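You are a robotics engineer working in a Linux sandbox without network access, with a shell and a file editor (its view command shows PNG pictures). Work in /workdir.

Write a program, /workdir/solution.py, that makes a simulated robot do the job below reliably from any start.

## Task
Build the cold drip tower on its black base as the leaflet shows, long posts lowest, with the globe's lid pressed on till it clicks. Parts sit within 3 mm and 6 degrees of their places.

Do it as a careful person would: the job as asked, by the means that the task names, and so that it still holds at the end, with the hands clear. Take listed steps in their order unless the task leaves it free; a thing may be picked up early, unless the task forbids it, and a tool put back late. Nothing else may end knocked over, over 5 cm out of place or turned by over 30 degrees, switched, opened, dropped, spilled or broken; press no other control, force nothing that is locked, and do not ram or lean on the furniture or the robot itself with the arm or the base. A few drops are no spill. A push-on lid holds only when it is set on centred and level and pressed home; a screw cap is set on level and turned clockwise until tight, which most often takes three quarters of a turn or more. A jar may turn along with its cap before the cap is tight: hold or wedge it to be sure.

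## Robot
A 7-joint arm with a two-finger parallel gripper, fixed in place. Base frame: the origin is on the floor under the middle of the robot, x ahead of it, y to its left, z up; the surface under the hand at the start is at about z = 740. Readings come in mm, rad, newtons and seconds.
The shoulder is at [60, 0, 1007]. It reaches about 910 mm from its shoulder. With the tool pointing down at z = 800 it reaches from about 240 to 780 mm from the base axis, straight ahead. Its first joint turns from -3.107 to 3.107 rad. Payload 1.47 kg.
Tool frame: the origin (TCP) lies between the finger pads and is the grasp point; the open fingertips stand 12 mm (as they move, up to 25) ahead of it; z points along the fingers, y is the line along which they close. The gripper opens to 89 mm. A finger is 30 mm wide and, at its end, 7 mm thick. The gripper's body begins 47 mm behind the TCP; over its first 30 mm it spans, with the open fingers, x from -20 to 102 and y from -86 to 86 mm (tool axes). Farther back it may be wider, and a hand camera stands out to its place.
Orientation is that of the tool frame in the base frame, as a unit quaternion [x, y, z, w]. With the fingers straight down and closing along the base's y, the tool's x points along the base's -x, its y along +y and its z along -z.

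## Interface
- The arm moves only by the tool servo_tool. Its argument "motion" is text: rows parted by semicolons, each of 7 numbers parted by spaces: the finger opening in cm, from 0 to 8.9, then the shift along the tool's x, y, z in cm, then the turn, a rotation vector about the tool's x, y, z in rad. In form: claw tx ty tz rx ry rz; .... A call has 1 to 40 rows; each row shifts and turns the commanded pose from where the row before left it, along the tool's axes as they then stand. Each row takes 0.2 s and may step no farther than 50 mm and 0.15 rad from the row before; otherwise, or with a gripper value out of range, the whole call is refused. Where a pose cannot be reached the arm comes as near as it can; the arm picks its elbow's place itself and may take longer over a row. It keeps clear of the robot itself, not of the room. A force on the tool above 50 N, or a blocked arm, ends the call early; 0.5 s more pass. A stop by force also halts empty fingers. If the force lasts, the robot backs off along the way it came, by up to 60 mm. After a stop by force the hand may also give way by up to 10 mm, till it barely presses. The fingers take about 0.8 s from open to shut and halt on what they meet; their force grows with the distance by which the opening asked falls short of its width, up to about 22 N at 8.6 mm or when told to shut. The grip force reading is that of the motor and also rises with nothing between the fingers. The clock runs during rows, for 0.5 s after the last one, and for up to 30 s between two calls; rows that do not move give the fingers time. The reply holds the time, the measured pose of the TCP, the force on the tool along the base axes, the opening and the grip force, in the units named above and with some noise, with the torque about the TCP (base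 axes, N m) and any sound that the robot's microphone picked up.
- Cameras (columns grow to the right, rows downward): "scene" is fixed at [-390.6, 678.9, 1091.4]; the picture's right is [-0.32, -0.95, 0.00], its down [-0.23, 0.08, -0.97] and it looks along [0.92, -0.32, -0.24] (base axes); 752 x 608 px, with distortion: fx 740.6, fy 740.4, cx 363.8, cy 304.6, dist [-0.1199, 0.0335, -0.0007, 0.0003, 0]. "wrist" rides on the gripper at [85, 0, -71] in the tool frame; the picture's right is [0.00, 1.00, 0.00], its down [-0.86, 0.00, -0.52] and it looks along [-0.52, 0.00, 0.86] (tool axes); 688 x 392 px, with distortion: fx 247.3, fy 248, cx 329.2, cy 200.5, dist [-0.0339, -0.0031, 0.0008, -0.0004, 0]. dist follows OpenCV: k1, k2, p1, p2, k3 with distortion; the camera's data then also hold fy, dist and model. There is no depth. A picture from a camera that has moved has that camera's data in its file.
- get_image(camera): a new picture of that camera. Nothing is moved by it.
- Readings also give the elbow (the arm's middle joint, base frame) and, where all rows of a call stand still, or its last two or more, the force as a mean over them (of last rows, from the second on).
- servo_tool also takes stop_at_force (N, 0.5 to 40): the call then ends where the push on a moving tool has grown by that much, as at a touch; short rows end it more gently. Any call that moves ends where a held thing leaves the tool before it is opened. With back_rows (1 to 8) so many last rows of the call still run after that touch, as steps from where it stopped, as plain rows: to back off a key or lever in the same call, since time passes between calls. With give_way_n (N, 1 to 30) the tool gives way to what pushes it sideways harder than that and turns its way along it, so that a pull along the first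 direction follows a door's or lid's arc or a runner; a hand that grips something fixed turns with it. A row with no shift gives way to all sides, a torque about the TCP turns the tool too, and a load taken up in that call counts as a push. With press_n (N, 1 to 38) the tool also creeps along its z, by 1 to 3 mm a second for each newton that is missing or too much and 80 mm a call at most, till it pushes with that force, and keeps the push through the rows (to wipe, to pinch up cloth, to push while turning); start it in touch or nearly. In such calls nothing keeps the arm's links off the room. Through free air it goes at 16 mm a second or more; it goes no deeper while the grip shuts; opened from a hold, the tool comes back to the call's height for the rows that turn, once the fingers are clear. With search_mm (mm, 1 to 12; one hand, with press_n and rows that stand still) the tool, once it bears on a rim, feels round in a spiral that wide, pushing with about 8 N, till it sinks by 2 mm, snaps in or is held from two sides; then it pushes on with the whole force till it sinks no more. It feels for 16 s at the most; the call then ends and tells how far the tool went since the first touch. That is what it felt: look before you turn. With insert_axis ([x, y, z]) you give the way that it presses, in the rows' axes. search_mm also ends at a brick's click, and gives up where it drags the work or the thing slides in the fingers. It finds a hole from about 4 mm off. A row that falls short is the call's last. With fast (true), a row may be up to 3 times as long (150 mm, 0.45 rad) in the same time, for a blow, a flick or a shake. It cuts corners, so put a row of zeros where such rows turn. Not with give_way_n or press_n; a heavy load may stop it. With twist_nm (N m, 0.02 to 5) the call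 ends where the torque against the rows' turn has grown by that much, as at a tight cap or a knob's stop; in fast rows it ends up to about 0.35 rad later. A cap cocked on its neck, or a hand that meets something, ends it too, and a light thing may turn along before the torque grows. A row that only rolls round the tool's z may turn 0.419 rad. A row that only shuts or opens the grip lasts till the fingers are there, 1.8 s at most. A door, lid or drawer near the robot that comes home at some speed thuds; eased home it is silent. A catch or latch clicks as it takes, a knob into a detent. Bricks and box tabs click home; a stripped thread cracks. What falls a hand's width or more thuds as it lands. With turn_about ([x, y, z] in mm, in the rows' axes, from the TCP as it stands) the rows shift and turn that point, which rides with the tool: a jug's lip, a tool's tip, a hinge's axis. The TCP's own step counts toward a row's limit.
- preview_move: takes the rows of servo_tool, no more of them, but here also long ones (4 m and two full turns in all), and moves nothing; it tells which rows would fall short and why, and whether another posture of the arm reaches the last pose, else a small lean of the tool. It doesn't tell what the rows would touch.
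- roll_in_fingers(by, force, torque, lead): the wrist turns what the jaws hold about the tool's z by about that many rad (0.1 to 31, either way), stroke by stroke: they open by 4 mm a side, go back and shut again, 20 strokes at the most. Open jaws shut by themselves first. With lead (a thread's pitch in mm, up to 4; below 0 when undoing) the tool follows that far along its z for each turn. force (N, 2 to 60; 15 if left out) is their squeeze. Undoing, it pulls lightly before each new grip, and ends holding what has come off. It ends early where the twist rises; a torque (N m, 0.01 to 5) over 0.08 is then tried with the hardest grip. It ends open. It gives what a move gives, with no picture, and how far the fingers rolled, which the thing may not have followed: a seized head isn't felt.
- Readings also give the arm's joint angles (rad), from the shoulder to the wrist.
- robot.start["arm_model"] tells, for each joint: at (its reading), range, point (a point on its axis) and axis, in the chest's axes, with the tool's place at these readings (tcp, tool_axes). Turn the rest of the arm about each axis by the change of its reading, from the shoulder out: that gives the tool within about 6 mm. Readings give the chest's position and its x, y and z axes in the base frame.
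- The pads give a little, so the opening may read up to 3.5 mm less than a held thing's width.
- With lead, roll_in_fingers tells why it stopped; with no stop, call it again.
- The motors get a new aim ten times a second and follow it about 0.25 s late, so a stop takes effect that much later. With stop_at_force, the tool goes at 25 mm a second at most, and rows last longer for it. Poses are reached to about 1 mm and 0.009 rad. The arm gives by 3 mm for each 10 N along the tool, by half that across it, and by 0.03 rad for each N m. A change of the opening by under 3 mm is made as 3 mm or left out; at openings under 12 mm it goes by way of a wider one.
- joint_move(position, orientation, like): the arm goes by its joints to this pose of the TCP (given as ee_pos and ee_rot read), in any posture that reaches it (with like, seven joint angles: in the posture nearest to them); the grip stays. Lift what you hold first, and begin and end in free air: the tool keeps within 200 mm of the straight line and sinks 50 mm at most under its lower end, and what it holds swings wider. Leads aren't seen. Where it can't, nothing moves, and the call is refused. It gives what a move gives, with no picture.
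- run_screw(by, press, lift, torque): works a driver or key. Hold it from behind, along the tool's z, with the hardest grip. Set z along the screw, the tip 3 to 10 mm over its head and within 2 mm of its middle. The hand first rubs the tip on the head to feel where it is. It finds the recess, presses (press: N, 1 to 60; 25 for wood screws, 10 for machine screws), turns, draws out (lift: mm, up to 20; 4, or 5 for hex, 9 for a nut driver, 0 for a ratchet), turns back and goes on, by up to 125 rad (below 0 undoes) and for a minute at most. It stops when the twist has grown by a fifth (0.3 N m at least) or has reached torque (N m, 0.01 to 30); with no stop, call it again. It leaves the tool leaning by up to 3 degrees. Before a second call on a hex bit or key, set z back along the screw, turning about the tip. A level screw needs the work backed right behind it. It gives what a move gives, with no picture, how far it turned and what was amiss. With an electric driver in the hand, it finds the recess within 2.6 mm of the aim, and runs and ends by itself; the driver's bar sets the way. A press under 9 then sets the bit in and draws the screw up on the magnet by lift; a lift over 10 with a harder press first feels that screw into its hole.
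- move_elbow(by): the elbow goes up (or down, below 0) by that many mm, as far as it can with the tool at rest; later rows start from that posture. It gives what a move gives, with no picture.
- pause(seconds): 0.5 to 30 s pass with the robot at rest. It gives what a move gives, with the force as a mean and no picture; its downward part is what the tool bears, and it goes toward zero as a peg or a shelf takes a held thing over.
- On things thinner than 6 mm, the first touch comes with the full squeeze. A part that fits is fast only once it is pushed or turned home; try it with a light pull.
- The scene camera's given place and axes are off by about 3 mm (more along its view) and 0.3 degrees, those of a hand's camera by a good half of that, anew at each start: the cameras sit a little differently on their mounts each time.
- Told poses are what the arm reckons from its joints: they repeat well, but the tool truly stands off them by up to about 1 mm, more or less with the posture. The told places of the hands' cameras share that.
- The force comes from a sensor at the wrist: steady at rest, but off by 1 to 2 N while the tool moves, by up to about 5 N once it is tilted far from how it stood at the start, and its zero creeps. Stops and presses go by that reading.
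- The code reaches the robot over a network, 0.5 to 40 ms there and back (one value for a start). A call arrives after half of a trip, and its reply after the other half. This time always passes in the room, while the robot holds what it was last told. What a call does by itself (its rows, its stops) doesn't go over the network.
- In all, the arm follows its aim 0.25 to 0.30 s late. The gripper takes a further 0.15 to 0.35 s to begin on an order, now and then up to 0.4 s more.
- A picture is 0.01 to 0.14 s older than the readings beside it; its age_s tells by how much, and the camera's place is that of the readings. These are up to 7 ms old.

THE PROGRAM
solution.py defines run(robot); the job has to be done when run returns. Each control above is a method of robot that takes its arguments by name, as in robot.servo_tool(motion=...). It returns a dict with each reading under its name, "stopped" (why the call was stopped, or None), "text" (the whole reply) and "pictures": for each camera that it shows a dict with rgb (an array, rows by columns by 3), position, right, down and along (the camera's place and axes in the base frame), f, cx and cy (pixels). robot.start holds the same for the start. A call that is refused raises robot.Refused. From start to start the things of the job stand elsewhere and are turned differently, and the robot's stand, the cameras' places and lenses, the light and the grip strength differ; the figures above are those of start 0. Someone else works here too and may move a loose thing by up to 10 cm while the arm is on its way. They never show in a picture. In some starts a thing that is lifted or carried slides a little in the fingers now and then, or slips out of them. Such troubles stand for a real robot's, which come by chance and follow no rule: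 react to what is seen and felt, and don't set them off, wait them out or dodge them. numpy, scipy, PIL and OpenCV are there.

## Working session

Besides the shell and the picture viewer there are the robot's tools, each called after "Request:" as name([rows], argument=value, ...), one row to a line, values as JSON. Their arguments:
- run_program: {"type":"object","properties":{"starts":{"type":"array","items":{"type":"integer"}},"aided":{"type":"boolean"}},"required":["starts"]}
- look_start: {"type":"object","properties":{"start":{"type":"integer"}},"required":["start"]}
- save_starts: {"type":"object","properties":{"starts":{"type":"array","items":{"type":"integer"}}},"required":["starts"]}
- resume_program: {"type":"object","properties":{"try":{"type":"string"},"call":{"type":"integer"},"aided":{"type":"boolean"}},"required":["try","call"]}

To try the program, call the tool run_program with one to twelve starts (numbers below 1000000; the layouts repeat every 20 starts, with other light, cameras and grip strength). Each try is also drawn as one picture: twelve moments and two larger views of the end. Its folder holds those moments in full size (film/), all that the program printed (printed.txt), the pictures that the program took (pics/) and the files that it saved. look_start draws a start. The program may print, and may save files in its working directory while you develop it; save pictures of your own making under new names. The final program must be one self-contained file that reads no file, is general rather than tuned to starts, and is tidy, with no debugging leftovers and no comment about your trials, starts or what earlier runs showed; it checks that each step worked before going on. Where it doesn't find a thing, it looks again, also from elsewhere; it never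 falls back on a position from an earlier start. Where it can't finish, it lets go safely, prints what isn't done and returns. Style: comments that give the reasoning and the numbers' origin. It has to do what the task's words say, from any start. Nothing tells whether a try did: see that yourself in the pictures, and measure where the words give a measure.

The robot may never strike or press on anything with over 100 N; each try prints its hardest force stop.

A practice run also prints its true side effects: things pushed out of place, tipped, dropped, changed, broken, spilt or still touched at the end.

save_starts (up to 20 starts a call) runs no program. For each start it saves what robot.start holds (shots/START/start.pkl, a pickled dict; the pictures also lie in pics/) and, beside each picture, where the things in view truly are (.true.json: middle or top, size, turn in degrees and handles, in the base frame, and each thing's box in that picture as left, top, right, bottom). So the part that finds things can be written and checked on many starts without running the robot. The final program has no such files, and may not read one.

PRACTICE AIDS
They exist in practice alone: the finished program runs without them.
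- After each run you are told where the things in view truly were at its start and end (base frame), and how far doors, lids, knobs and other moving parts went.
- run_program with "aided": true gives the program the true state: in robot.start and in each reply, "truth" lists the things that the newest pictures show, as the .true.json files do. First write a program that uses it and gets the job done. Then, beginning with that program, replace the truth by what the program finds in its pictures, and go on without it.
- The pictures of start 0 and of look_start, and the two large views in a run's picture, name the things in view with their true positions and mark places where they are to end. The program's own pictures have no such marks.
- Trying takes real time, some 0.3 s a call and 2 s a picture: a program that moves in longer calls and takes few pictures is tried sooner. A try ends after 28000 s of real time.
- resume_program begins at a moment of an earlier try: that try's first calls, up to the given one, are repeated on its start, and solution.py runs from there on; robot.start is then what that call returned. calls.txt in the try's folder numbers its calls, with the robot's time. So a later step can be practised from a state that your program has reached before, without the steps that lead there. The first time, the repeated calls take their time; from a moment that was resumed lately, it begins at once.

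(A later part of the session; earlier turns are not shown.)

Request:
run_program(starts=[30,26,35,28,47,50,54,58,53,44,45,43], aided=true)

```text
start 30: the program ran to its end; ended at 512 s after 281 calls; force stops 0; side effects: none; picture: runs/017_start30/film.png
truly, at the start (base frame, mm): tower base middle [453.0, 398.0, 754.0], turned -29.0 degrees; small carafe middle [683.0, 212.0, 777.0], turned 59.0 degrees; long post middle [78.0, 581.0, 809.0], turned -45.0 degrees; long post middle [121.0, 623.0, 809.0], turned -45.0 degrees; long post middle [163.0, 665.0, 809.0], turned -45.0 degrees; tower plate middle [151.0, 417.0, 746.0], turned -49.0 degrees; short post middle [121.0, 538.0, 791.0], turned -45.0 degrees; short post middle [163.0, 581.0, 791.0], turned -45.0 degrees; short post middle [206.0, 623.0, 791.0], turned -45.0 degrees; tower plate middle [287.0, 548.0, 746.0], turned 131.0 degrees; grounds cylinder middle [330.0, 271.0, 777.0], turned 141.0 degrees; filter disc middle [478.0, 52.0, 757.0], turned -64.0 degrees; drip spreader middle [535.0, 123.0, 748.0], turned -150.0 degrees; water globe middle [580.0, 291.0, 801.0], turned -45.0 degrees; drip valve rod middle [675.0, 103.0, 794.0], turned -45.0 degrees; globe lid middle [276.0, 338.0, 749.0], turned 22.0 degrees
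truly, at the end (base frame, mm): tower base middle [453.0, 398.0, 754.0], turned -29.0 degrees; small carafe middle [453.0, 398.0, 793.0], turned 79.0 degrees; long post middle [480.0, 446.0, 815.0], turned -84.0 degrees; long post middle [398.0, 398.0, 815.0], turned -85.0 degrees; long post middle [482.0, 350.0, 815.0], turned -74.0 degrees; tower plate middle [453.0, 398.0, 940.0], turned -149.0 degrees; short post middle [481.0, 447.0, 905.0], turned -74.0 degrees; short post middle [398.0, 398.0, 905.0], turned -104.0 degrees; short post middle [481.0, 350.0, 905.0], turned -24.0 degrees; tower plate middle [453.0, 398.0, 858.0], turned 91.0 degrees; grounds cylinder middle [453.0, 398.0, 873.0], turned 132.0 degrees; drip spreader middle [453.0, 398.0, 912.0], turned -79.0 degrees; water globe middle [453.0, 398.0, 973.0], turned -25.0 degrees; drip valve rod middle [453.0, 398.0, 1000.0], turned -14.0 degrees; globe lid middle [453.0, 398.0, 1023.0], turned 2.0 degrees
The tower is built.

start 26: the program ran to its end; ended at 608 s after 334 calls; force stops 0; side effects: none; picture: runs/017_start26/film.png
truly, at the start (base frame, mm): tower base middle [526.0, -2.0, 754.0], turned -94.0 degrees; small carafe middle [589.0, -257.0, 777.0], turned 106.0 degrees; long post middle [466.0, 405.0, 809.0], turned -90.0 degrees; long post middle [526.0, 405.0, 809.0], turned -90.0 degrees; long post middle [586.0, 405.0, 809.0], turned -90.0 degrees; tower plate middle [456.0, 218.0, 746.0], turned -72.0 degrees; short post middle [466.0, 345.0, 791.0], turned -90.0 degrees; short post middle [526.0, 345.0, 791.0], turned -90.0 degrees; short post middle [586.0, 345.0, 791.0], turned -90.0 degrees; tower plate middle [725.0, 179.0, 746.0],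 turned -17.0 degrees; grounds cylinder middle [665.0, -49.0, 777.0], turned -94.0 degrees; filter disc middle [481.0, -336.0, 757.0], turned -127.0 degrees; drip spreader middle [650.0, -434.0, 748.0], turned 100.0 degrees; water globe middle [349.0, -165.0, 788.0], turned -37.0 degrees; drip valve rod middle [550.0, -355.0, 794.0], turned -90.0 degrees; globe lid middle [376.0, -16.0, 749.0], turned 27.0 degrees
truly, at the end (base frame, mm): tower base middle [526.0, -2.0, 754.0], turned -94.0 degrees; small carafe middle [527.0, -2.0, 793.0], turned 131.0 degrees; long post middle [502.0, 48.0, 815.0], turned -114.0 degrees; long post middle [495.0, -48.0, 815.0], turned -144.0 degrees; long post middle [581.0, -6.0, 815.0], turned -134.0 degrees; tower plate middle [526.0, -1.0, 940.0], turned 145.0 degrees; short post middle [582.0, -6.0, 905.0], turned -144.0 degrees; short post middle [503.0, 48.0, 905.0], turned -170.0 degrees; short post middle [494.0, -47.0, 905.0], turned -84.0 degrees; tower plate middle [526.0, -1.0, 858.0], turned -94.0 degrees; grounds cylinder middle [526.0, -2.0, 873.0], turned -98.0 degrees; filter disc middle [527.0, -2.0, 884.0], turned -92.0 degrees; drip spreader middle [526.0, -1.0, 912.0], turned 126.0 degrees; water globe middle [527.0, -1.0, 973.0], turned -16.0 degrees; drip valve rod middle [526.0, -1.0, 1000.0], turned -55.0 degrees; globe lid middle [527.0, -1.0, 1023.0], turned 63.0 degrees
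Setback: the short post slipped out of the fingers while on the way
The tower is built.

start 35: the program ran to its end; ended at 581 s after 318 calls; force stops 0; side effects: none; picture: runs/017_start35/film.png
truly, at the start (base frame, mm): tower base middle [469.0, 47.0, 754.0], turned -5.0 degrees; small carafe middle [511.0, -223.0, 777.0], turned -35.0 degrees; long post middle [416.0, 455.0, 809.0], turned -90.0 degrees; long post middle [476.0, 455.0, 809.0], turned -90.0 degrees; long post middle [536.0, 455.0, 809.0], turned -90.0 degrees; tower plate middle [435.0, 265.0, 746.0], turned 98.0 degrees; short post middle [416.0, 395.0, 791.0], turned -90.0 degrees; short post middle [476.0, 395.0, 791.0], turned -90.0 degrees; short post middle [536.0, 395.0, 791.0], turned -90.0 degrees; tower plate middle [641.0, 254.0, 746.0], turned 98.0 degrees; grounds cylinder middle [311.0, 51.0, 777.0], turned -79.0 degrees; filter disc middle [352.0, -101.0, 757.0], turned 143.0 degrees; drip spreader middle [624.0, -319.0, 748.0], turned 85.0 degrees; water globe middle [633.0, -19.0, 788.0], turned -29.0 degrees; drip valve rod middle [500.0, -305.0, 794.0], turned -90.0 degrees; globe lid middle [659.0, -188.0, 749.0], turned -170.0 degrees
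truly, at the end (base frame, mm): tower base middle [469.0, 47.0, 754.0], turned -5.0 degrees; small carafe middle [469.0, 47.0, 793.0], turned 0.0 degrees; long post middle [474.0, 103.0, 815.0], turned -135.0 degrees; long post middle [419.0, 24.0, 815.0], turned -115.0 degrees; long post middle [514.0, 16.0, 815.0], turned -125.0 degrees; tower plate middle [469.0, 48.0, 940.0], turned 115.0 degrees; short post middle [474.0, 103.0, 905.0], turned -75.0 degrees; short post middle [419.0, 24.0, 905.0], turned -125.0 degrees; short post middle [515.0, 16.0, 905.0], turned -145.0 degrees; tower plate middle [469.0, 47.0, 858.0], turned 115.0 degrees; grounds cylinder middle [469.0, 48.0, 873.0], turned -115.0 degrees; filter disc middle [470.0, 49.0, 884.0], turned 168.0 degrees; drip spreader middle [469.0, 48.0, 912.0], turned 120.0 degrees; water globe middle [469.0, 47.0, 973.0], turned -24.0 degrees; drip valve rod middle [469.0, 48.0, 1001.0], turned -54.0 degrees; globe lid middle [469.0, 47.0, 1024.0], turned -145.0 degrees
Setback: the plate was not where it had been seen
The tower is built.

start 28: the program ran to its end; ended at 512 s after 279 calls; force stops 0; side effects: none; picture: runs/017_start28/film.png
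truly, at the start (base frame, mm): tower base middle [358.0, 355.0, 754.0], turned -42.0 degrees; small carafe middle [479.0, 55.0, 777.0], turned -87.0 degrees; long post middle [43.0, 616.0, 809.0], turned -45.0 degrees; long post middle [86.0, 658.0, 809.0], turned -45.0 degrees; long post middle [128.0, 701.0, 809.0], turned -45.0 degrees; tower plate middle [140.0, 422.0, 746.0], turned -6.0 degrees; short post middle [86.0, 573.0, 791.0], turned -45.0 degrees; short post middle [128.0, 616.0, 791.0], turned -45.0 degrees; short post middle [170.0, 658.0, 791.0], turned -45.0 degrees; tower plate middle [297.0, 583.0, 746.0], turned 153.0 degrees; grounds cylinder middle [555.0, 154.0, 777.0], turned 151.0 degrees; filter disc middle [419.0, 223.0, 757.0], turned 124.0 degrees; drip spreader middle [589.0, 1.0, 748.0], turned -76.0 degrees; water globe middle [658.0, 265.0, 788.0], turned -157.0 degrees; drip valve rod middle [640.0, 138.0, 794.0], turned -45.0 degrees; globe lid middle [503.0, 516.0, 749.0], turned -57.0 degrees
truly, at the end (base frame, mm): tower base middle [358.0, 355.0, 754.0], turned -42.0 degrees; small carafe middle [358.0, 355.0, 793.0], turned -58.0 degrees; long post middle [395.0, 396.0, 815.0], turned -86.0 degrees; long post middle [304.0, 366.0, 816.0], turned -77.0 degrees; long post middle [376.0, 303.0, 815.0], turned -87.0 degrees; tower plate middle [358.0, 355.0, 940.0], turned -41.0 degrees; short post middle [376.0, 303.0, 905.0], turned -46.0 degrees; short post middle [395.0, 397.0, 905.0], turned -77.0 degrees; short post middle [304.0, 366.0, 905.0], turned -116.0 degrees; tower plate middle [358.0, 355.0, 858.0], turned 78.0 degrees; grounds cylinder middle [359.0, 355.0, 873.0], turned 179.0 degrees; filter disc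 middle [359.0, 356.0, 884.0], turned 129.0 degrees; drip spreader middle [359.0, 356.0, 912.0], turned -8.0 degrees; water globe middle [358.0, 356.0, 973.0], turned -129.0 degrees; drip valve rod middle [358.0, 357.0, 1000.0], turned -7.0 degrees; globe lid middle [358.0, 356.0, 1023.0], turned -110.0 degrees
The tower is built.

start 47: the program ran to its end; ended at 598 s after 316 calls; force stops 0; side effects: none; picture: runs/017_start47/film.png
truly, at the start (base frame, mm): tower base middle [553.0, 434.0, 754.0], turned -6.0 degrees; small carafe middle [665.0, 192.0, 777.0], turned 22.0 degrees; long post middle [184.0, 616.0, 809.0], turned -45.0 degrees; long post middle [227.0, 658.0, 809.0], turned -45.0 degrees; long post middle [269.0, 701.0, 809.0], turned -45.0 degrees; tower plate middle [260.0, 451.0, 746.0], turned -43.0 degrees; short post middle [227.0, 574.0, 791.0], turned -45.0 degrees; short post middle [269.0, 616.0, 791.0], turned -45.0 degrees; short post middle [312.0, 658.0, 791.0], turned -45.0 degrees; tower plate middle [401.0, 601.0, 746.0], turned 41.0 degrees; grounds cylinder middle [372.0, 370.0, 777.0], turned -137.0 degrees; filter disc middle [824.0, 180.0, 757.0], turned 95.0 degrees; drip spreader middle [510.0, 186.0, 748.0], turned 84.0 degrees; water globe middle [687.0, 326.0, 801.0], turned -45.0 degrees; drip valve rod middle [781.0, 138.0, 794.0], turned -45.0 degrees; globe lid middle [581.0, 107.0, 749.0], turned -73.0 degrees
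truly, at the end (base frame, mm): tower base middle [553.0, 434.0, 754.0], turned -6.0 degrees; small carafe middle [554.0, 435.0, 793.0], turned 36.0 degrees; long post middle [559.0, 490.0, 816.0], turned -81.0 degrees; long post middle [503.0, 412.0, 815.0], turned -51.0 degrees; long post middle [598.0, 402.0, 815.0], turned -61.0 degrees; tower plate middle [554.0, 435.0, 940.0], turned -6.0 degrees; short post middle [599.0, 402.0, 905.0], turned -101.0 degrees; short post middle [559.0, 490.0, 905.0], turned -51.0 degrees; short post middle [503.0, 412.0, 905.0], turned -71.0 degrees; tower plate middle [554.0, 435.0, 858.0], turned -6.0 degrees; grounds cylinder middle [554.0, 435.0, 873.0], turned -143.0 degrees; filter disc middle [554.0, 436.0, 885.0], turned -152.0 degrees; drip spreader middle [553.0, 436.0, 912.0], turned 58.0 degrees; water globe middle [554.0, 435.0, 973.0], turned -31.0 degrees; drip valve rod middle [555.0, 435.0, 1000.0], turned 8.0 degrees; globe lid middle [554.0, 435.0, 1023.0], turned 10.0 degrees
The tower is built.

start 50: the program ran to its end; ended at 504 s after 279 calls; force stops 0; side effects: none; picture: runs/017_start50/film.png
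truly, at the start (base frame, mm): tower base middle [453.0, 398.0, 754.0], turned -29.0 degrees; small carafe middle [683.0, 212.0, 777.0], turned 59.0 degrees; long post middle [78.0, 581.0, 809.0], turned -45.0 degrees; long post middle [121.0, 623.0, 809.0], turned -45.0 degrees; long post middle [163.0, 665.0, 809.0], turned -45.0 degrees; tower plate middle [151.0, 417.0, 746.0], turned -49.0 degrees; short post middle [121.0, 538.0, 791.0], turned -45.0 degrees; short post middle [163.0, 581.0, 791.0], turned -45.0 degrees; short post middle [206.0, 623.0, 791.0], turned -45.0 degrees; tower plate middle [287.0, 548.0, 746.0], turned 131.0 degrees; grounds cylinder middle [330.0, 271.0, 777.0], turned 141.0 degrees; filter disc middle [478.0, 52.0, 757.0], turned -64.0 degrees; drip spreader middle [535.0, 123.0, 748.0], turned -150.0 degrees; water globe middle [580.0, 291.0, 801.0], turned -45.0 degrees; drip valve rod middle [675.0, 103.0, 794.0], turned -45.0 degrees; globe lid middle [276.0, 338.0, 749.0], turned 22.0 degrees
truly, at the end (base frame, mm): tower base middle [453.0, 398.0, 754.0], turned -29.0 degrees; small carafe middle [453.0, 398.0, 793.0], turned 79.0 degrees; long post middle [480.0, 446.0, 815.0], turned -84.0 degrees; long post middle [398.0, 397.0, 815.0], turned -84.0 degrees; long post middle [482.0, 351.0, 815.0], turned -74.0 degrees; tower plate middle [453.0, 398.0, 940.0], turned -149.0 degrees; short post middle [480.0, 447.0, 905.0], turned -74.0 degrees; short post middle [398.0, 398.0, 905.0], turned -104.0 degrees; short post middle [481.0, 350.0, 905.0], turned -24.0 degrees; tower plate middle [453.0, 398.0, 858.0], turned 91.0 degrees; grounds cylinder middle [453.0, 399.0, 873.0], turned 141.0 degrees; filter disc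 middle [454.0, 399.0, 884.0], turned -33.0 degrees; drip spreader middle [453.0, 399.0, 912.0], turned -69.0 degrees; water globe middle [453.0, 398.0, 973.0], turned -34.0 degrees; drip valve rod middle [453.0, 398.0, 1000.0], turned -15.0 degrees; globe lid middle [453.0, 398.0, 1023.0], turned 3.0 degrees
The tower is built.

start 54: the program ran to its end; ended at 526 s after 291 calls; force stops 0; side effects: none; picture: runs/017_start54/film.png
truly, at the start (base frame, mm): tower base middle [433.0, 285.0, 754.0], turned -40.0 degrees; small carafe middle [668.0, 174.0, 777.0], turned 52.0 degrees; long post middle [114.0, 545.0, 809.0], turned -45.0 degrees; long post middle [156.0, 588.0, 809.0], turned -45.0 degrees; long post middle [199.0, 630.0, 809.0], turned -45.0 degrees; tower plate middle [221.0, 389.0, 746.0], turned 34.0 degrees; short post middle [156.0, 503.0, 791.0], turned -45.0 degrees; short post middle [199.0, 545.0, 791.0], turned -45.0 degrees; short post middle [241.0, 588.0, 791.0], turned -45.0 degrees; tower plate middle [460.0, 514.0, 746.0], turned -46.0 degrees; grounds cylinder middle [812.0, 182.0, 777.0], turned 152.0 degrees; filter disc middle [393.0, 72.0, 757.0], turned -45.0 degrees; drip spreader middle [593.0, -8.0, 748.0], turned -162.0 degrees; water globe middle [616.0, 255.0, 801.0], turned -45.0 degrees; drip valve rod middle [711.0, 67.0, 794.0], turned -45.0 degrees; globe lid middle [510.0, 96.0, 749.0], turned -154.0 degrees
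truly, at the end (base frame, mm): tower base middle [433.0, 285.0, 754.0], turned -40.0 degrees; long post middle [379.0, 295.0, 815.0], turned -55.0 degrees; long post middle [452.0, 233.0, 815.0], turned -105.0 degrees; tower plate middle [434.0, 285.0, 940.0], turned -40.0 degrees; short post middle [379.0, 295.0, 905.0], turned -115.0 degrees; short post middle [452.0, 233.0, 905.0], turned -25.0 degrees; tower plate middle [433.0, 285.0, 858.0], turned -40.0 degrees; drip spreader middle [434.0, 286.0, 912.0], turned -102.0 degrees; water globe middle [434.0, 285.0, 973.0], turned -36.0 degrees; drip valve rod middle [433.0, 285.0, 1001.0], turned -15.0 degrees; globe lid middle [433.0, 285.0, 1024.0], turned -135.0 degrees
The tower is built.

start 58: the program ran to its end; ended at 597 s after 325 calls; force stops 0; side effects: none; picture: runs/017_start58/film.png
truly, at the start (base frame, mm): tower base middle [608.0, 215.0, 754.0], turned 80.0 degrees; small carafe middle [760.0, -18.0, 777.0], turned 138.0 degrees; long post middle [255.0, 404.0, 809.0], turned -45.0 degrees; long post middle [298.0, 446.0, 809.0], turned -45.0 degrees; long post middle [340.0, 489.0, 809.0], turned -45.0 degrees; tower plate middle [423.0, 321.0, 746.0], turned -131.0 degrees; short post middle [298.0, 361.0, 791.0], turned -45.0 degrees; short post middle [340.0, 404.0, 791.0], turned -45.0 degrees; short post middle [382.0, 446.0, 791.0], turned -45.0 degrees; tower plate middle [565.0, 503.0, 746.0], turned 36.0 degrees; grounds cylinder middle [907.0, -163.0, 777.0], turned 30.0 degrees; filter disc middle [703.0, -136.0, 757.0], turned 105.0 degrees; drip spreader middle [651.0, -206.0, 748.0], turned -170.0 degrees; water globe middle [757.0, 114.0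, 801.0], turned -45.0 degrees; drip valve rod middle [852.0, -74.0, 794.0], turned -45.0 degrees; globe lid middle [481.0, 112.0, 749.0], turned -172.0 degrees
truly, at the end (base frame, mm): tower base middle [608.0, 215.0, 754.0], turned 80.0 degrees; small carafe middle [609.0, 215.0, 793.0], turned 149.0 degrees; long post middle [643.0, 258.0, 816.0], turned -85.0 degrees; long post middle [553.0, 225.0, 815.0], turned -85.0 degrees; long post middle [627.0, 163.0, 815.0], turned -85.0 degrees; tower plate middle [609.0, 216.0, 940.0], turned -160.0 degrees; short post middle [627.0, 163.0, 905.0], turned -24.0 degrees; short post middle [644.0, 258.0, 905.0], turned -74.0 degrees; short post middle [554.0, 225.0, 905.0], turned -85.0 degrees; tower plate middle [608.0, 215.0, 858.0], turned -40.0 degrees; grounds cylinder middle [608.0, 216.0, 873.0], turned 70.0 degrees; filter disc middle [609.0, 216.0, 884.0], turned 125.0 degrees; drip spreader middle [608.0, 216.0, 912.0], turned -140.0 degrees; water globe middle [609.0, 216.0, 973.0], turned -65.0 degrees; drip valve rod middle [609.0, 216.0, 1001.0], turned -15.0 degrees; globe lid middle [609.0, 216.0, 1024.0], turned -102.0 degrees
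Setback: the short post was not where it had been seen
The tower is built.

start 53: the program ran to its end; ended at 598 s after 331 calls; force stops 0; side effects: none; picture: runs/017_start53/film.png
truly, at the start (base frame, mm): tower base middle [490.0, 271.0, 754.0], turned -45.0 degrees; small carafe middle [569.0, 51.0, 777.0], turned 15.0 degrees; long post middle [184.0, 475.0, 809.0], turned -45.0 degrees; long post middle [227.0, 517.0, 809.0], turned -45.0 degrees; long post middle [269.0, 559.0, 809.0], turned -45.0 degrees; tower plate middle [279.0, 209.0, 746.0], turned 49.0 degrees; short post middle [227.0, 432.0, 791.0], turned -45.0 degrees; short post middle [269.0, 475.0, 791.0], turned -45.0 degrees; short post middle [312.0, 517.0, 791.0], turned -45.0 degrees; tower plate middle [511.0, 605.0, 746.0], turned 20.0 degrees; grounds cylinder middle [796.0, 144.0, 768.0], turned 49.0 degrees; filter disc middle [612.0, -40.0, 757.0], turned 14.0 degrees; drip spreader middle [700.0, 16.0, 748.0], turned 174.0 degrees; water globe middle [353.0, 119.0, 788.0], turned -75.0 degrees; drip valve rod middle [782.0, -3.0, 794.0], turned -45.0 degrees; globe lid middle [655.0, 255.0, 749.0], turned -24.0 degrees
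truly, at the end (base frame, mm): tower base middle [490.0, 271.0, 754.0], turned -45.0 degrees; small carafe middle [489.0, 271.0, 793.0], turned 40.0 degrees; long post middle [529.0, 310.0, 815.0], turned -90.0 degrees; long post middle [436.0, 286.0, 815.0], turned -91.0 degrees; long post middle [503.0, 218.0, 815.0], turned -97.0 degrees; tower plate middle [490.0, 272.0, 940.0], turned 74.0 degrees; short post middle [529.0, 311.0, 905.0], turned -80.0 degrees; short post middle [436.0, 287.0, 905.0], turned -111.0 degrees; short post middle [503.0, 218.0, 905.0], turned -21.0 degrees; tower plate middle [490.0, 271.0, 858.0], turned -45.0 degrees; grounds cylinder middle [490.0, 271.0, 873.0], turned -13.0 degrees; filter disc middle [491.0, 272.0, 884.0], turned 49.0 degrees; drip spreader middle [490.0, 271.0, 912.0], turned -162.0 degrees; water globe middle [489.0, 271.0, 973.0], turned -61.0 degrees; drip valve rod middle [489.0, 271.0, 1000.0], turned 0.0 degrees; globe lid middle [489.0, 271.0, 1023.0], turned 60.0 degrees
The tower is built.

start 44: the program ran to its end; ended at 636 s after 332 calls; force stops 0; side effects: none; picture: runs/017_start44/film.png
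truly, at the start (base frame, mm): tower base middle [534.0, 232.0, 754.0], turned -60.0 degrees; small carafe middle [823.0, -110.0, 777.0], turned 65.0 degrees; long post middle [184.0, 475.0, 809.0], turned -45.0 degrees; long post middle [227.0, 517.0, 809.0], turned -45.0 degrees; long post middle [269.0, 559.0, 809.0], turned -45.0 degrees; tower plate middle [362.0, 338.0, 746.0], turned -47.0 degrees; short post middle [227.0, 432.0, 791.0], turned -45.0 degrees; short post middle [269.0, 475.0, 791.0], turned -45.0 degrees; short post middle [312.0, 517.0, 791.0], turned -45.0 degrees; tower plate middle [511.0, 553.0, 746.0], turned 7.0 degrees; grounds cylinder middle [623.0, 121.0, 783.0], turned -45.0 degrees; filter disc middle [864.0, 5.0, 757.0], turned 174.0 degrees; drip spreader middle [457.0, 107.0, 748.0], turned -138.0 degrees; water globe middle [607.0, 405.0, 788.0], turned -76.0 degrees; drip valve rod middle [782.0, -3.0, 794.0], turned -45.0 degrees; globe lid middle [530.0, 19.0, 749.0], turned 156.0 degrees
truly, at the end (base frame, mm): tower base middle [534.0, 232.0, 754.0], turned -60.0 degrees; small carafe middle [535.0, 230.0, 793.0], turned 54.0 degrees; long post middle [582.0, 259.0, 815.0], turned -102.0 degrees; long post middle [487.0, 260.0, 815.0], turned -96.0 degrees; long post middle [534.0, 176.0, 815.0], turned -106.0 degrees; tower plate middle [534.0, 232.0, 940.0], turned -61.0 degrees; short post middle [582.0, 259.0, 905.0], turned -94.0 degrees; short post middle [487.0, 260.0, 905.0], turned -125.0 degrees; short post middle [534.0, 176.0, 905.0], turned -35.0 degrees; tower plate middle [534.0, 232.0, 858.0], turned -61.0 degrees; grounds cylinder middle [534.0, 232.0, 873.0], turned -5.0 degrees; filter disc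 middle [535.0, 232.0, 884.0], turned 159.0 degrees; drip spreader middle [534.0, 231.0, 912.0], turned -119.0 degrees; water globe middle [534.0, 232.0, 973.0], turned -66.0 degrees; drip valve rod middle [533.0, 232.0, 1000.0], turned -15.0 degrees; globe lid middle [534.0, 232.0, 1023.0], turned -174.0 degrees
Setback: the disc was not where it had been seen
Setback: the long post slipped out of the fingers while on the way
The tower is built.

start 45: the program ran to its end; ended at 538 s after 295 calls; force stops 0; side effects: none; picture: runs/017_start45/film.png
truly, at the start (base frame, mm): tower base middle [565.0, 12.0, 754.0], turned 18.0 degrees; small carafe middle [425.0, -195.0, 777.0], turned -15.0 degrees; long post middle [416.0, 455.0, 809.0], turned -90.0 degrees; long post middle [476.0, 455.0, 809.0], turned -90.0 degrees; long post middle [536.0, 455.0, 809.0], turned -90.0 degrees; tower plate middle [433.0, 224.0, 746.0], turned -75.0 degrees; short post middle [416.0, 395.0, 791.0], turned -90.0 degrees; short post middle [476.0, 395.0, 791.0], turned -90.0 degrees; short post middle [536.0, 395.0, 791.0], turned -90.0 degrees; tower plate middle [667.0, 252.0, 746.0], turned -39.0 degrees; grounds cylinder middle [386.0, -297.0, 777.0], turned 41.0 degrees; filter disc middle [415.0, -44.0, 757.0], turned 44.0 degrees; drip spreader middle [605.0, -396.0, 748.0], turned -35.0 degrees; water globe middle [550.0, 209.0, 788.0], turned -119.0 degrees; drip valve rod middle [500.0, -305.0, 794.0], turned -90.0 degrees; globe lid middle [367.0, 40.0, 749.0], turned 174.0 degrees
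truly, at the end (base frame, mm): tower base middle [565.0, 12.0, 754.0], turned 18.0 degrees; small carafe middle [566.0, 13.0, 793.0], turned 13.0 degrees; long post middle [548.0, 65.0, 815.0], turned -122.0 degrees; long post middle [529.0, -29.0, 815.0], turned -162.0 degrees; long post middle [620.0, 1.0, 815.0], turned -131.0 degrees; tower plate middle [566.0, 13.0, 940.0], turned -102.0 degrees; short post middle [620.0, 1.0, 905.0], turned -142.0 degrees; short post middle [548.0, 65.0, 905.0], turned 179.0 degrees; short post middle [529.0, -29.0, 905.0], turned -101.0 degrees; tower plate middle [565.0, 12.0, 858.0], turned -102.0 degrees; grounds cylinder middle [566.0, 13.0, 873.0], turned 80.0 degrees; filter disc middle [565.0, 12.0, 884.0], turned 92.0 degrees; drip spreader middle [566.0, 12.0, 912.0], turned -17.0 degrees; water globe middle [566.0, 13.0, 973.0], turned -141.0 degrees; drip valve rod middle [565.0, 13.0, 1000.0], turned -62.0 degrees; globe lid middle [566.0, 13.0, 1023.0], turned 153.0 degrees
The tower is built.

start 43: the program ran to its end; ended at 637 s after 361 calls; force stops 0; side effects: none; picture: runs/017_start43/film.png
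truly, at the start (base frame, mm): tower base middle [408.0, 207.0, 754.0], turned -170.0 degrees; small carafe middle [792.0, 85.0, 777.0], turned 23.0 degrees; long post middle [149.0, 510.0, 809.0], turned -45.0 degrees; long post middle [192.0, 552.0, 809.0], turned -45.0 degrees; long post middle [234.0, 595.0, 809.0], turned -45.0 degrees; tower plate middle [291.0, 398.0, 746.0], turned 32.0 degrees; short post middle [192.0, 467.0, 791.0], turned -45.0 degrees; short post middle [234.0, 510.0, 791.0], turned -45.0 degrees; short post middle [276.0, 552.0, 791.0], turned -45.0 degrees; tower plate middle [483.0, 470.0, 746.0], turned 54.0 degrees; grounds cylinder middle [557.0, 294.0, 777.0], turned -103.0 degrees; filter disc middle [500.0, 74.0, 757.0], turned -117.0 degrees; drip spreader middle [588.0, -53.0, 748.0], turned 85.0 degrees; water globe middle [655.0, 54.0, 778.0], turned -31.0 degrees; drip valve rod middle [746.0, 32.0, 794.0], turned -45.0 degrees; globe lid middle [768.0, -24.0, 749.0], turned -120.0 degrees
truly, at the end (base frame, mm): tower base middle [408.0, 207.0, 754.0], turned -170.0 degrees; small carafe middle [408.0, 207.0, 793.0], turned 3.0 degrees; long post middle [450.0, 243.0, 815.0], turned -95.0 degrees; long post middle [356.0, 226.0, 815.0], turned -105.0 degrees; long post middle [418.0, 153.0, 815.0], turned -95.0 degrees; tower plate middle [408.0, 208.0, 940.0], turned -50.0 degrees; short post middle [451.0, 243.0, 905.0], turned -85.0 degrees; short post middle [356.0, 226.0, 905.0], turned -115.0 degrees; short post middle [418.0, 153.0, 905.0], turned -35.0 degrees; tower plate middle [408.0, 207.0, 858.0], turned 70.0 degrees; grounds cylinder middle [409.0, 208.0, 873.0], turned -104.0 degrees; filter disc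 middle [410.0, 208.0, 884.0], turned -98.0 degrees; drip spreader middle [408.0, 208.0, 912.0], turned 124.0 degrees; water globe middle [408.0, 208.0, 973.0], turned 16.0 degrees; drip valve rod middle [408.0, 208.0, 1000.0], turned -15.0 degrees; globe lid middle [408.0, 208.0, 1023.0], turned -140.0 degrees
Setback: the globe did not go into its place
The tower is built.
```

```bash
cd /workdir; ls; wc -l src/*.py solution.py; cat dev/mk.sh; cat dev/debug.py
```

```text
dev
pics
runs
shots
solution.py
src
start0
    63 src/00_head.py
   184 src/10_parts.py
   291 src/20_see.py
   289 src/30_find.py
   275 src/40_plan.py
   121 src/45_order.py
    90 src/50_arm.py
   517 src/60_job.py
  1880 solution.py
  3710 total
#!/bin/sh
cd /workdir; cat src/[0-9]*.py > dev/sol.py; cat dev/sol.py dev/debug.py > solution.py; python3 -c "import ast;ast.parse(open('solution.py').read())"


# ======== development wrapper
import pickle as _pk, time as _time
np.set_printoptions(precision=1, suppress=True, linewidth=200)
_N={'tower base':'base','small carafe':'carafe','long post':'long post','short post':'short post','tower plate':'plate','grounds cylinder':'cylinder','filter disc':'disc','drip spreader':'spreader','water globe':'globe','globe lid':'lid','drip valve rod':'rod'}
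class _Spy:
    def __init__(s,r): s.r=r; s.start=r.start; s.Refused=r.Refused; s.n=0; s.truth=[]; s.pic=0
    def __getattr__(s,name):
        def call(**k):
            out=getattr(s.r,name)(**k); s.n+=1
            _CALLS.append((s.n,name,{a:(b if a!='motion' else b.count(';')+1) for a,b in k.items()},{a:b for a,b in out.items() if a not in('pictures','truth','text')}))
            if name=='get_image':
                s.pic=s.n
                pic=dict(out['pictures'][k['camera']]); pic['jpg']=cv2.imencode('.jpg',pic.pop('rgb')[:,:,::-1].copy(),[cv2.IMWRITE_JPEG_QUALITY,95,cv2.IMWRITE_JPEG_SAMPLING_FACTOR,cv2.IMWRITE_JPEG_SAMPLING_FACTOR_444])[1]
                pic['camera']=k['camera']; pic['hand']=(out.get('ee_pos'),out.get('ee_rot'),out.get('width')); pic['truth']=out.get('truth'); _PICS[s.n]=pic
                if 'truth' in out: t=out['truth']; s.truth=t['things'] if isinstance(t,dict) else t
            else:
                if out.get('heard'): _w('    HEARD %d %s'%(s.n,out['heard']))
                if out.get('stopped') and 'as much as was asked' not in out['stopped']: _w('    STOP %d %s'%(s.n,out['stopped'][:150]))
            return out
        return call
_L=[]; _REC=[]; _PICS={}; _CALLS=[]
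def _w(t): _L.append(t); open('log.txt','a').write(t+'\n')
def _err(job,thing):
    c=[t for t in job.arm.robot.truth if _N.get(t['name'])==thing.kind]
    if not c: return ''
    mid=thing.middle+(6*UP if thing.kind=='base' else 0)
    t=min(c,key=lambda t:np.linalg.norm(mid-t['centre']))
    y=' yaw %.1f'%np.degrees(wrap(thing.yaw-np.radians(t['yaw']+90),np.radians(120))) if thing.kind in('base','plate') else ''
    return ' ERR%s tilt %.0f/%d%s'%(mid-t['centre'],np.degrees(thing.tilt),t['tilt'],y)
def _log(job,tag,thing=None,view=None,trial=None,quiet=False,**k):
    if quiet: return
    if tag=='found': k['at']=thing.middle
    if tag=='plan': k['cam']=job.arm.camera.offset[:3]; k['t']=job.arm.reply['clock']; k['cpu']=_time.process_time()
    txt=' '.join('%s %s'%(a,('%.2f'%b if isinstance(b,float) else b)) for a,b in k.items())
    if view is not None: txt+=_err(job,thing)+(' TRIAL'+_err(job,trial) if trial else '')
    if tag in('touch','search','press','gripped'): txt+=' F%s w%.1f'%(np.array(job.arm.reply['wrist_force']),job.arm.width)
    _w('%s%d %s %s %s'%('' if tag=='plan' else '  ',job.arm.robot.n,tag,thing.kind if thing else '',txt))
    if view is not None:
        dump=lambda t:(t.kind,t.foot.copy(),t.axes.copy())
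        _REC.append(dict(tag=tag,pic=job.arm.robot.pic,thing=dump(thing),things=[dump(t) for t in job.things()],held=job.held and dump(job.held),hand=(job.arm.tcp,job.arm.tool,job.arm.width),offset=job.arm.camera.offset,wood=job.arm.camera.wood,truth=job.arm.robot.truth))
Job.log=_log
_run=run; _print=print
def print(*a):
    _w('!! '+' '.join(map(str,a))); _print(*a)
def run(robot):
    t0=_time.time()
    try: _run(_Spy(robot))
    finally: _pk.dump((_REC,_PICS,_CALLS),open('rec.pkl','wb')); _w('real time %.0f cpu %.0f'%(_time.time()-t0,_time.process_time()))
```

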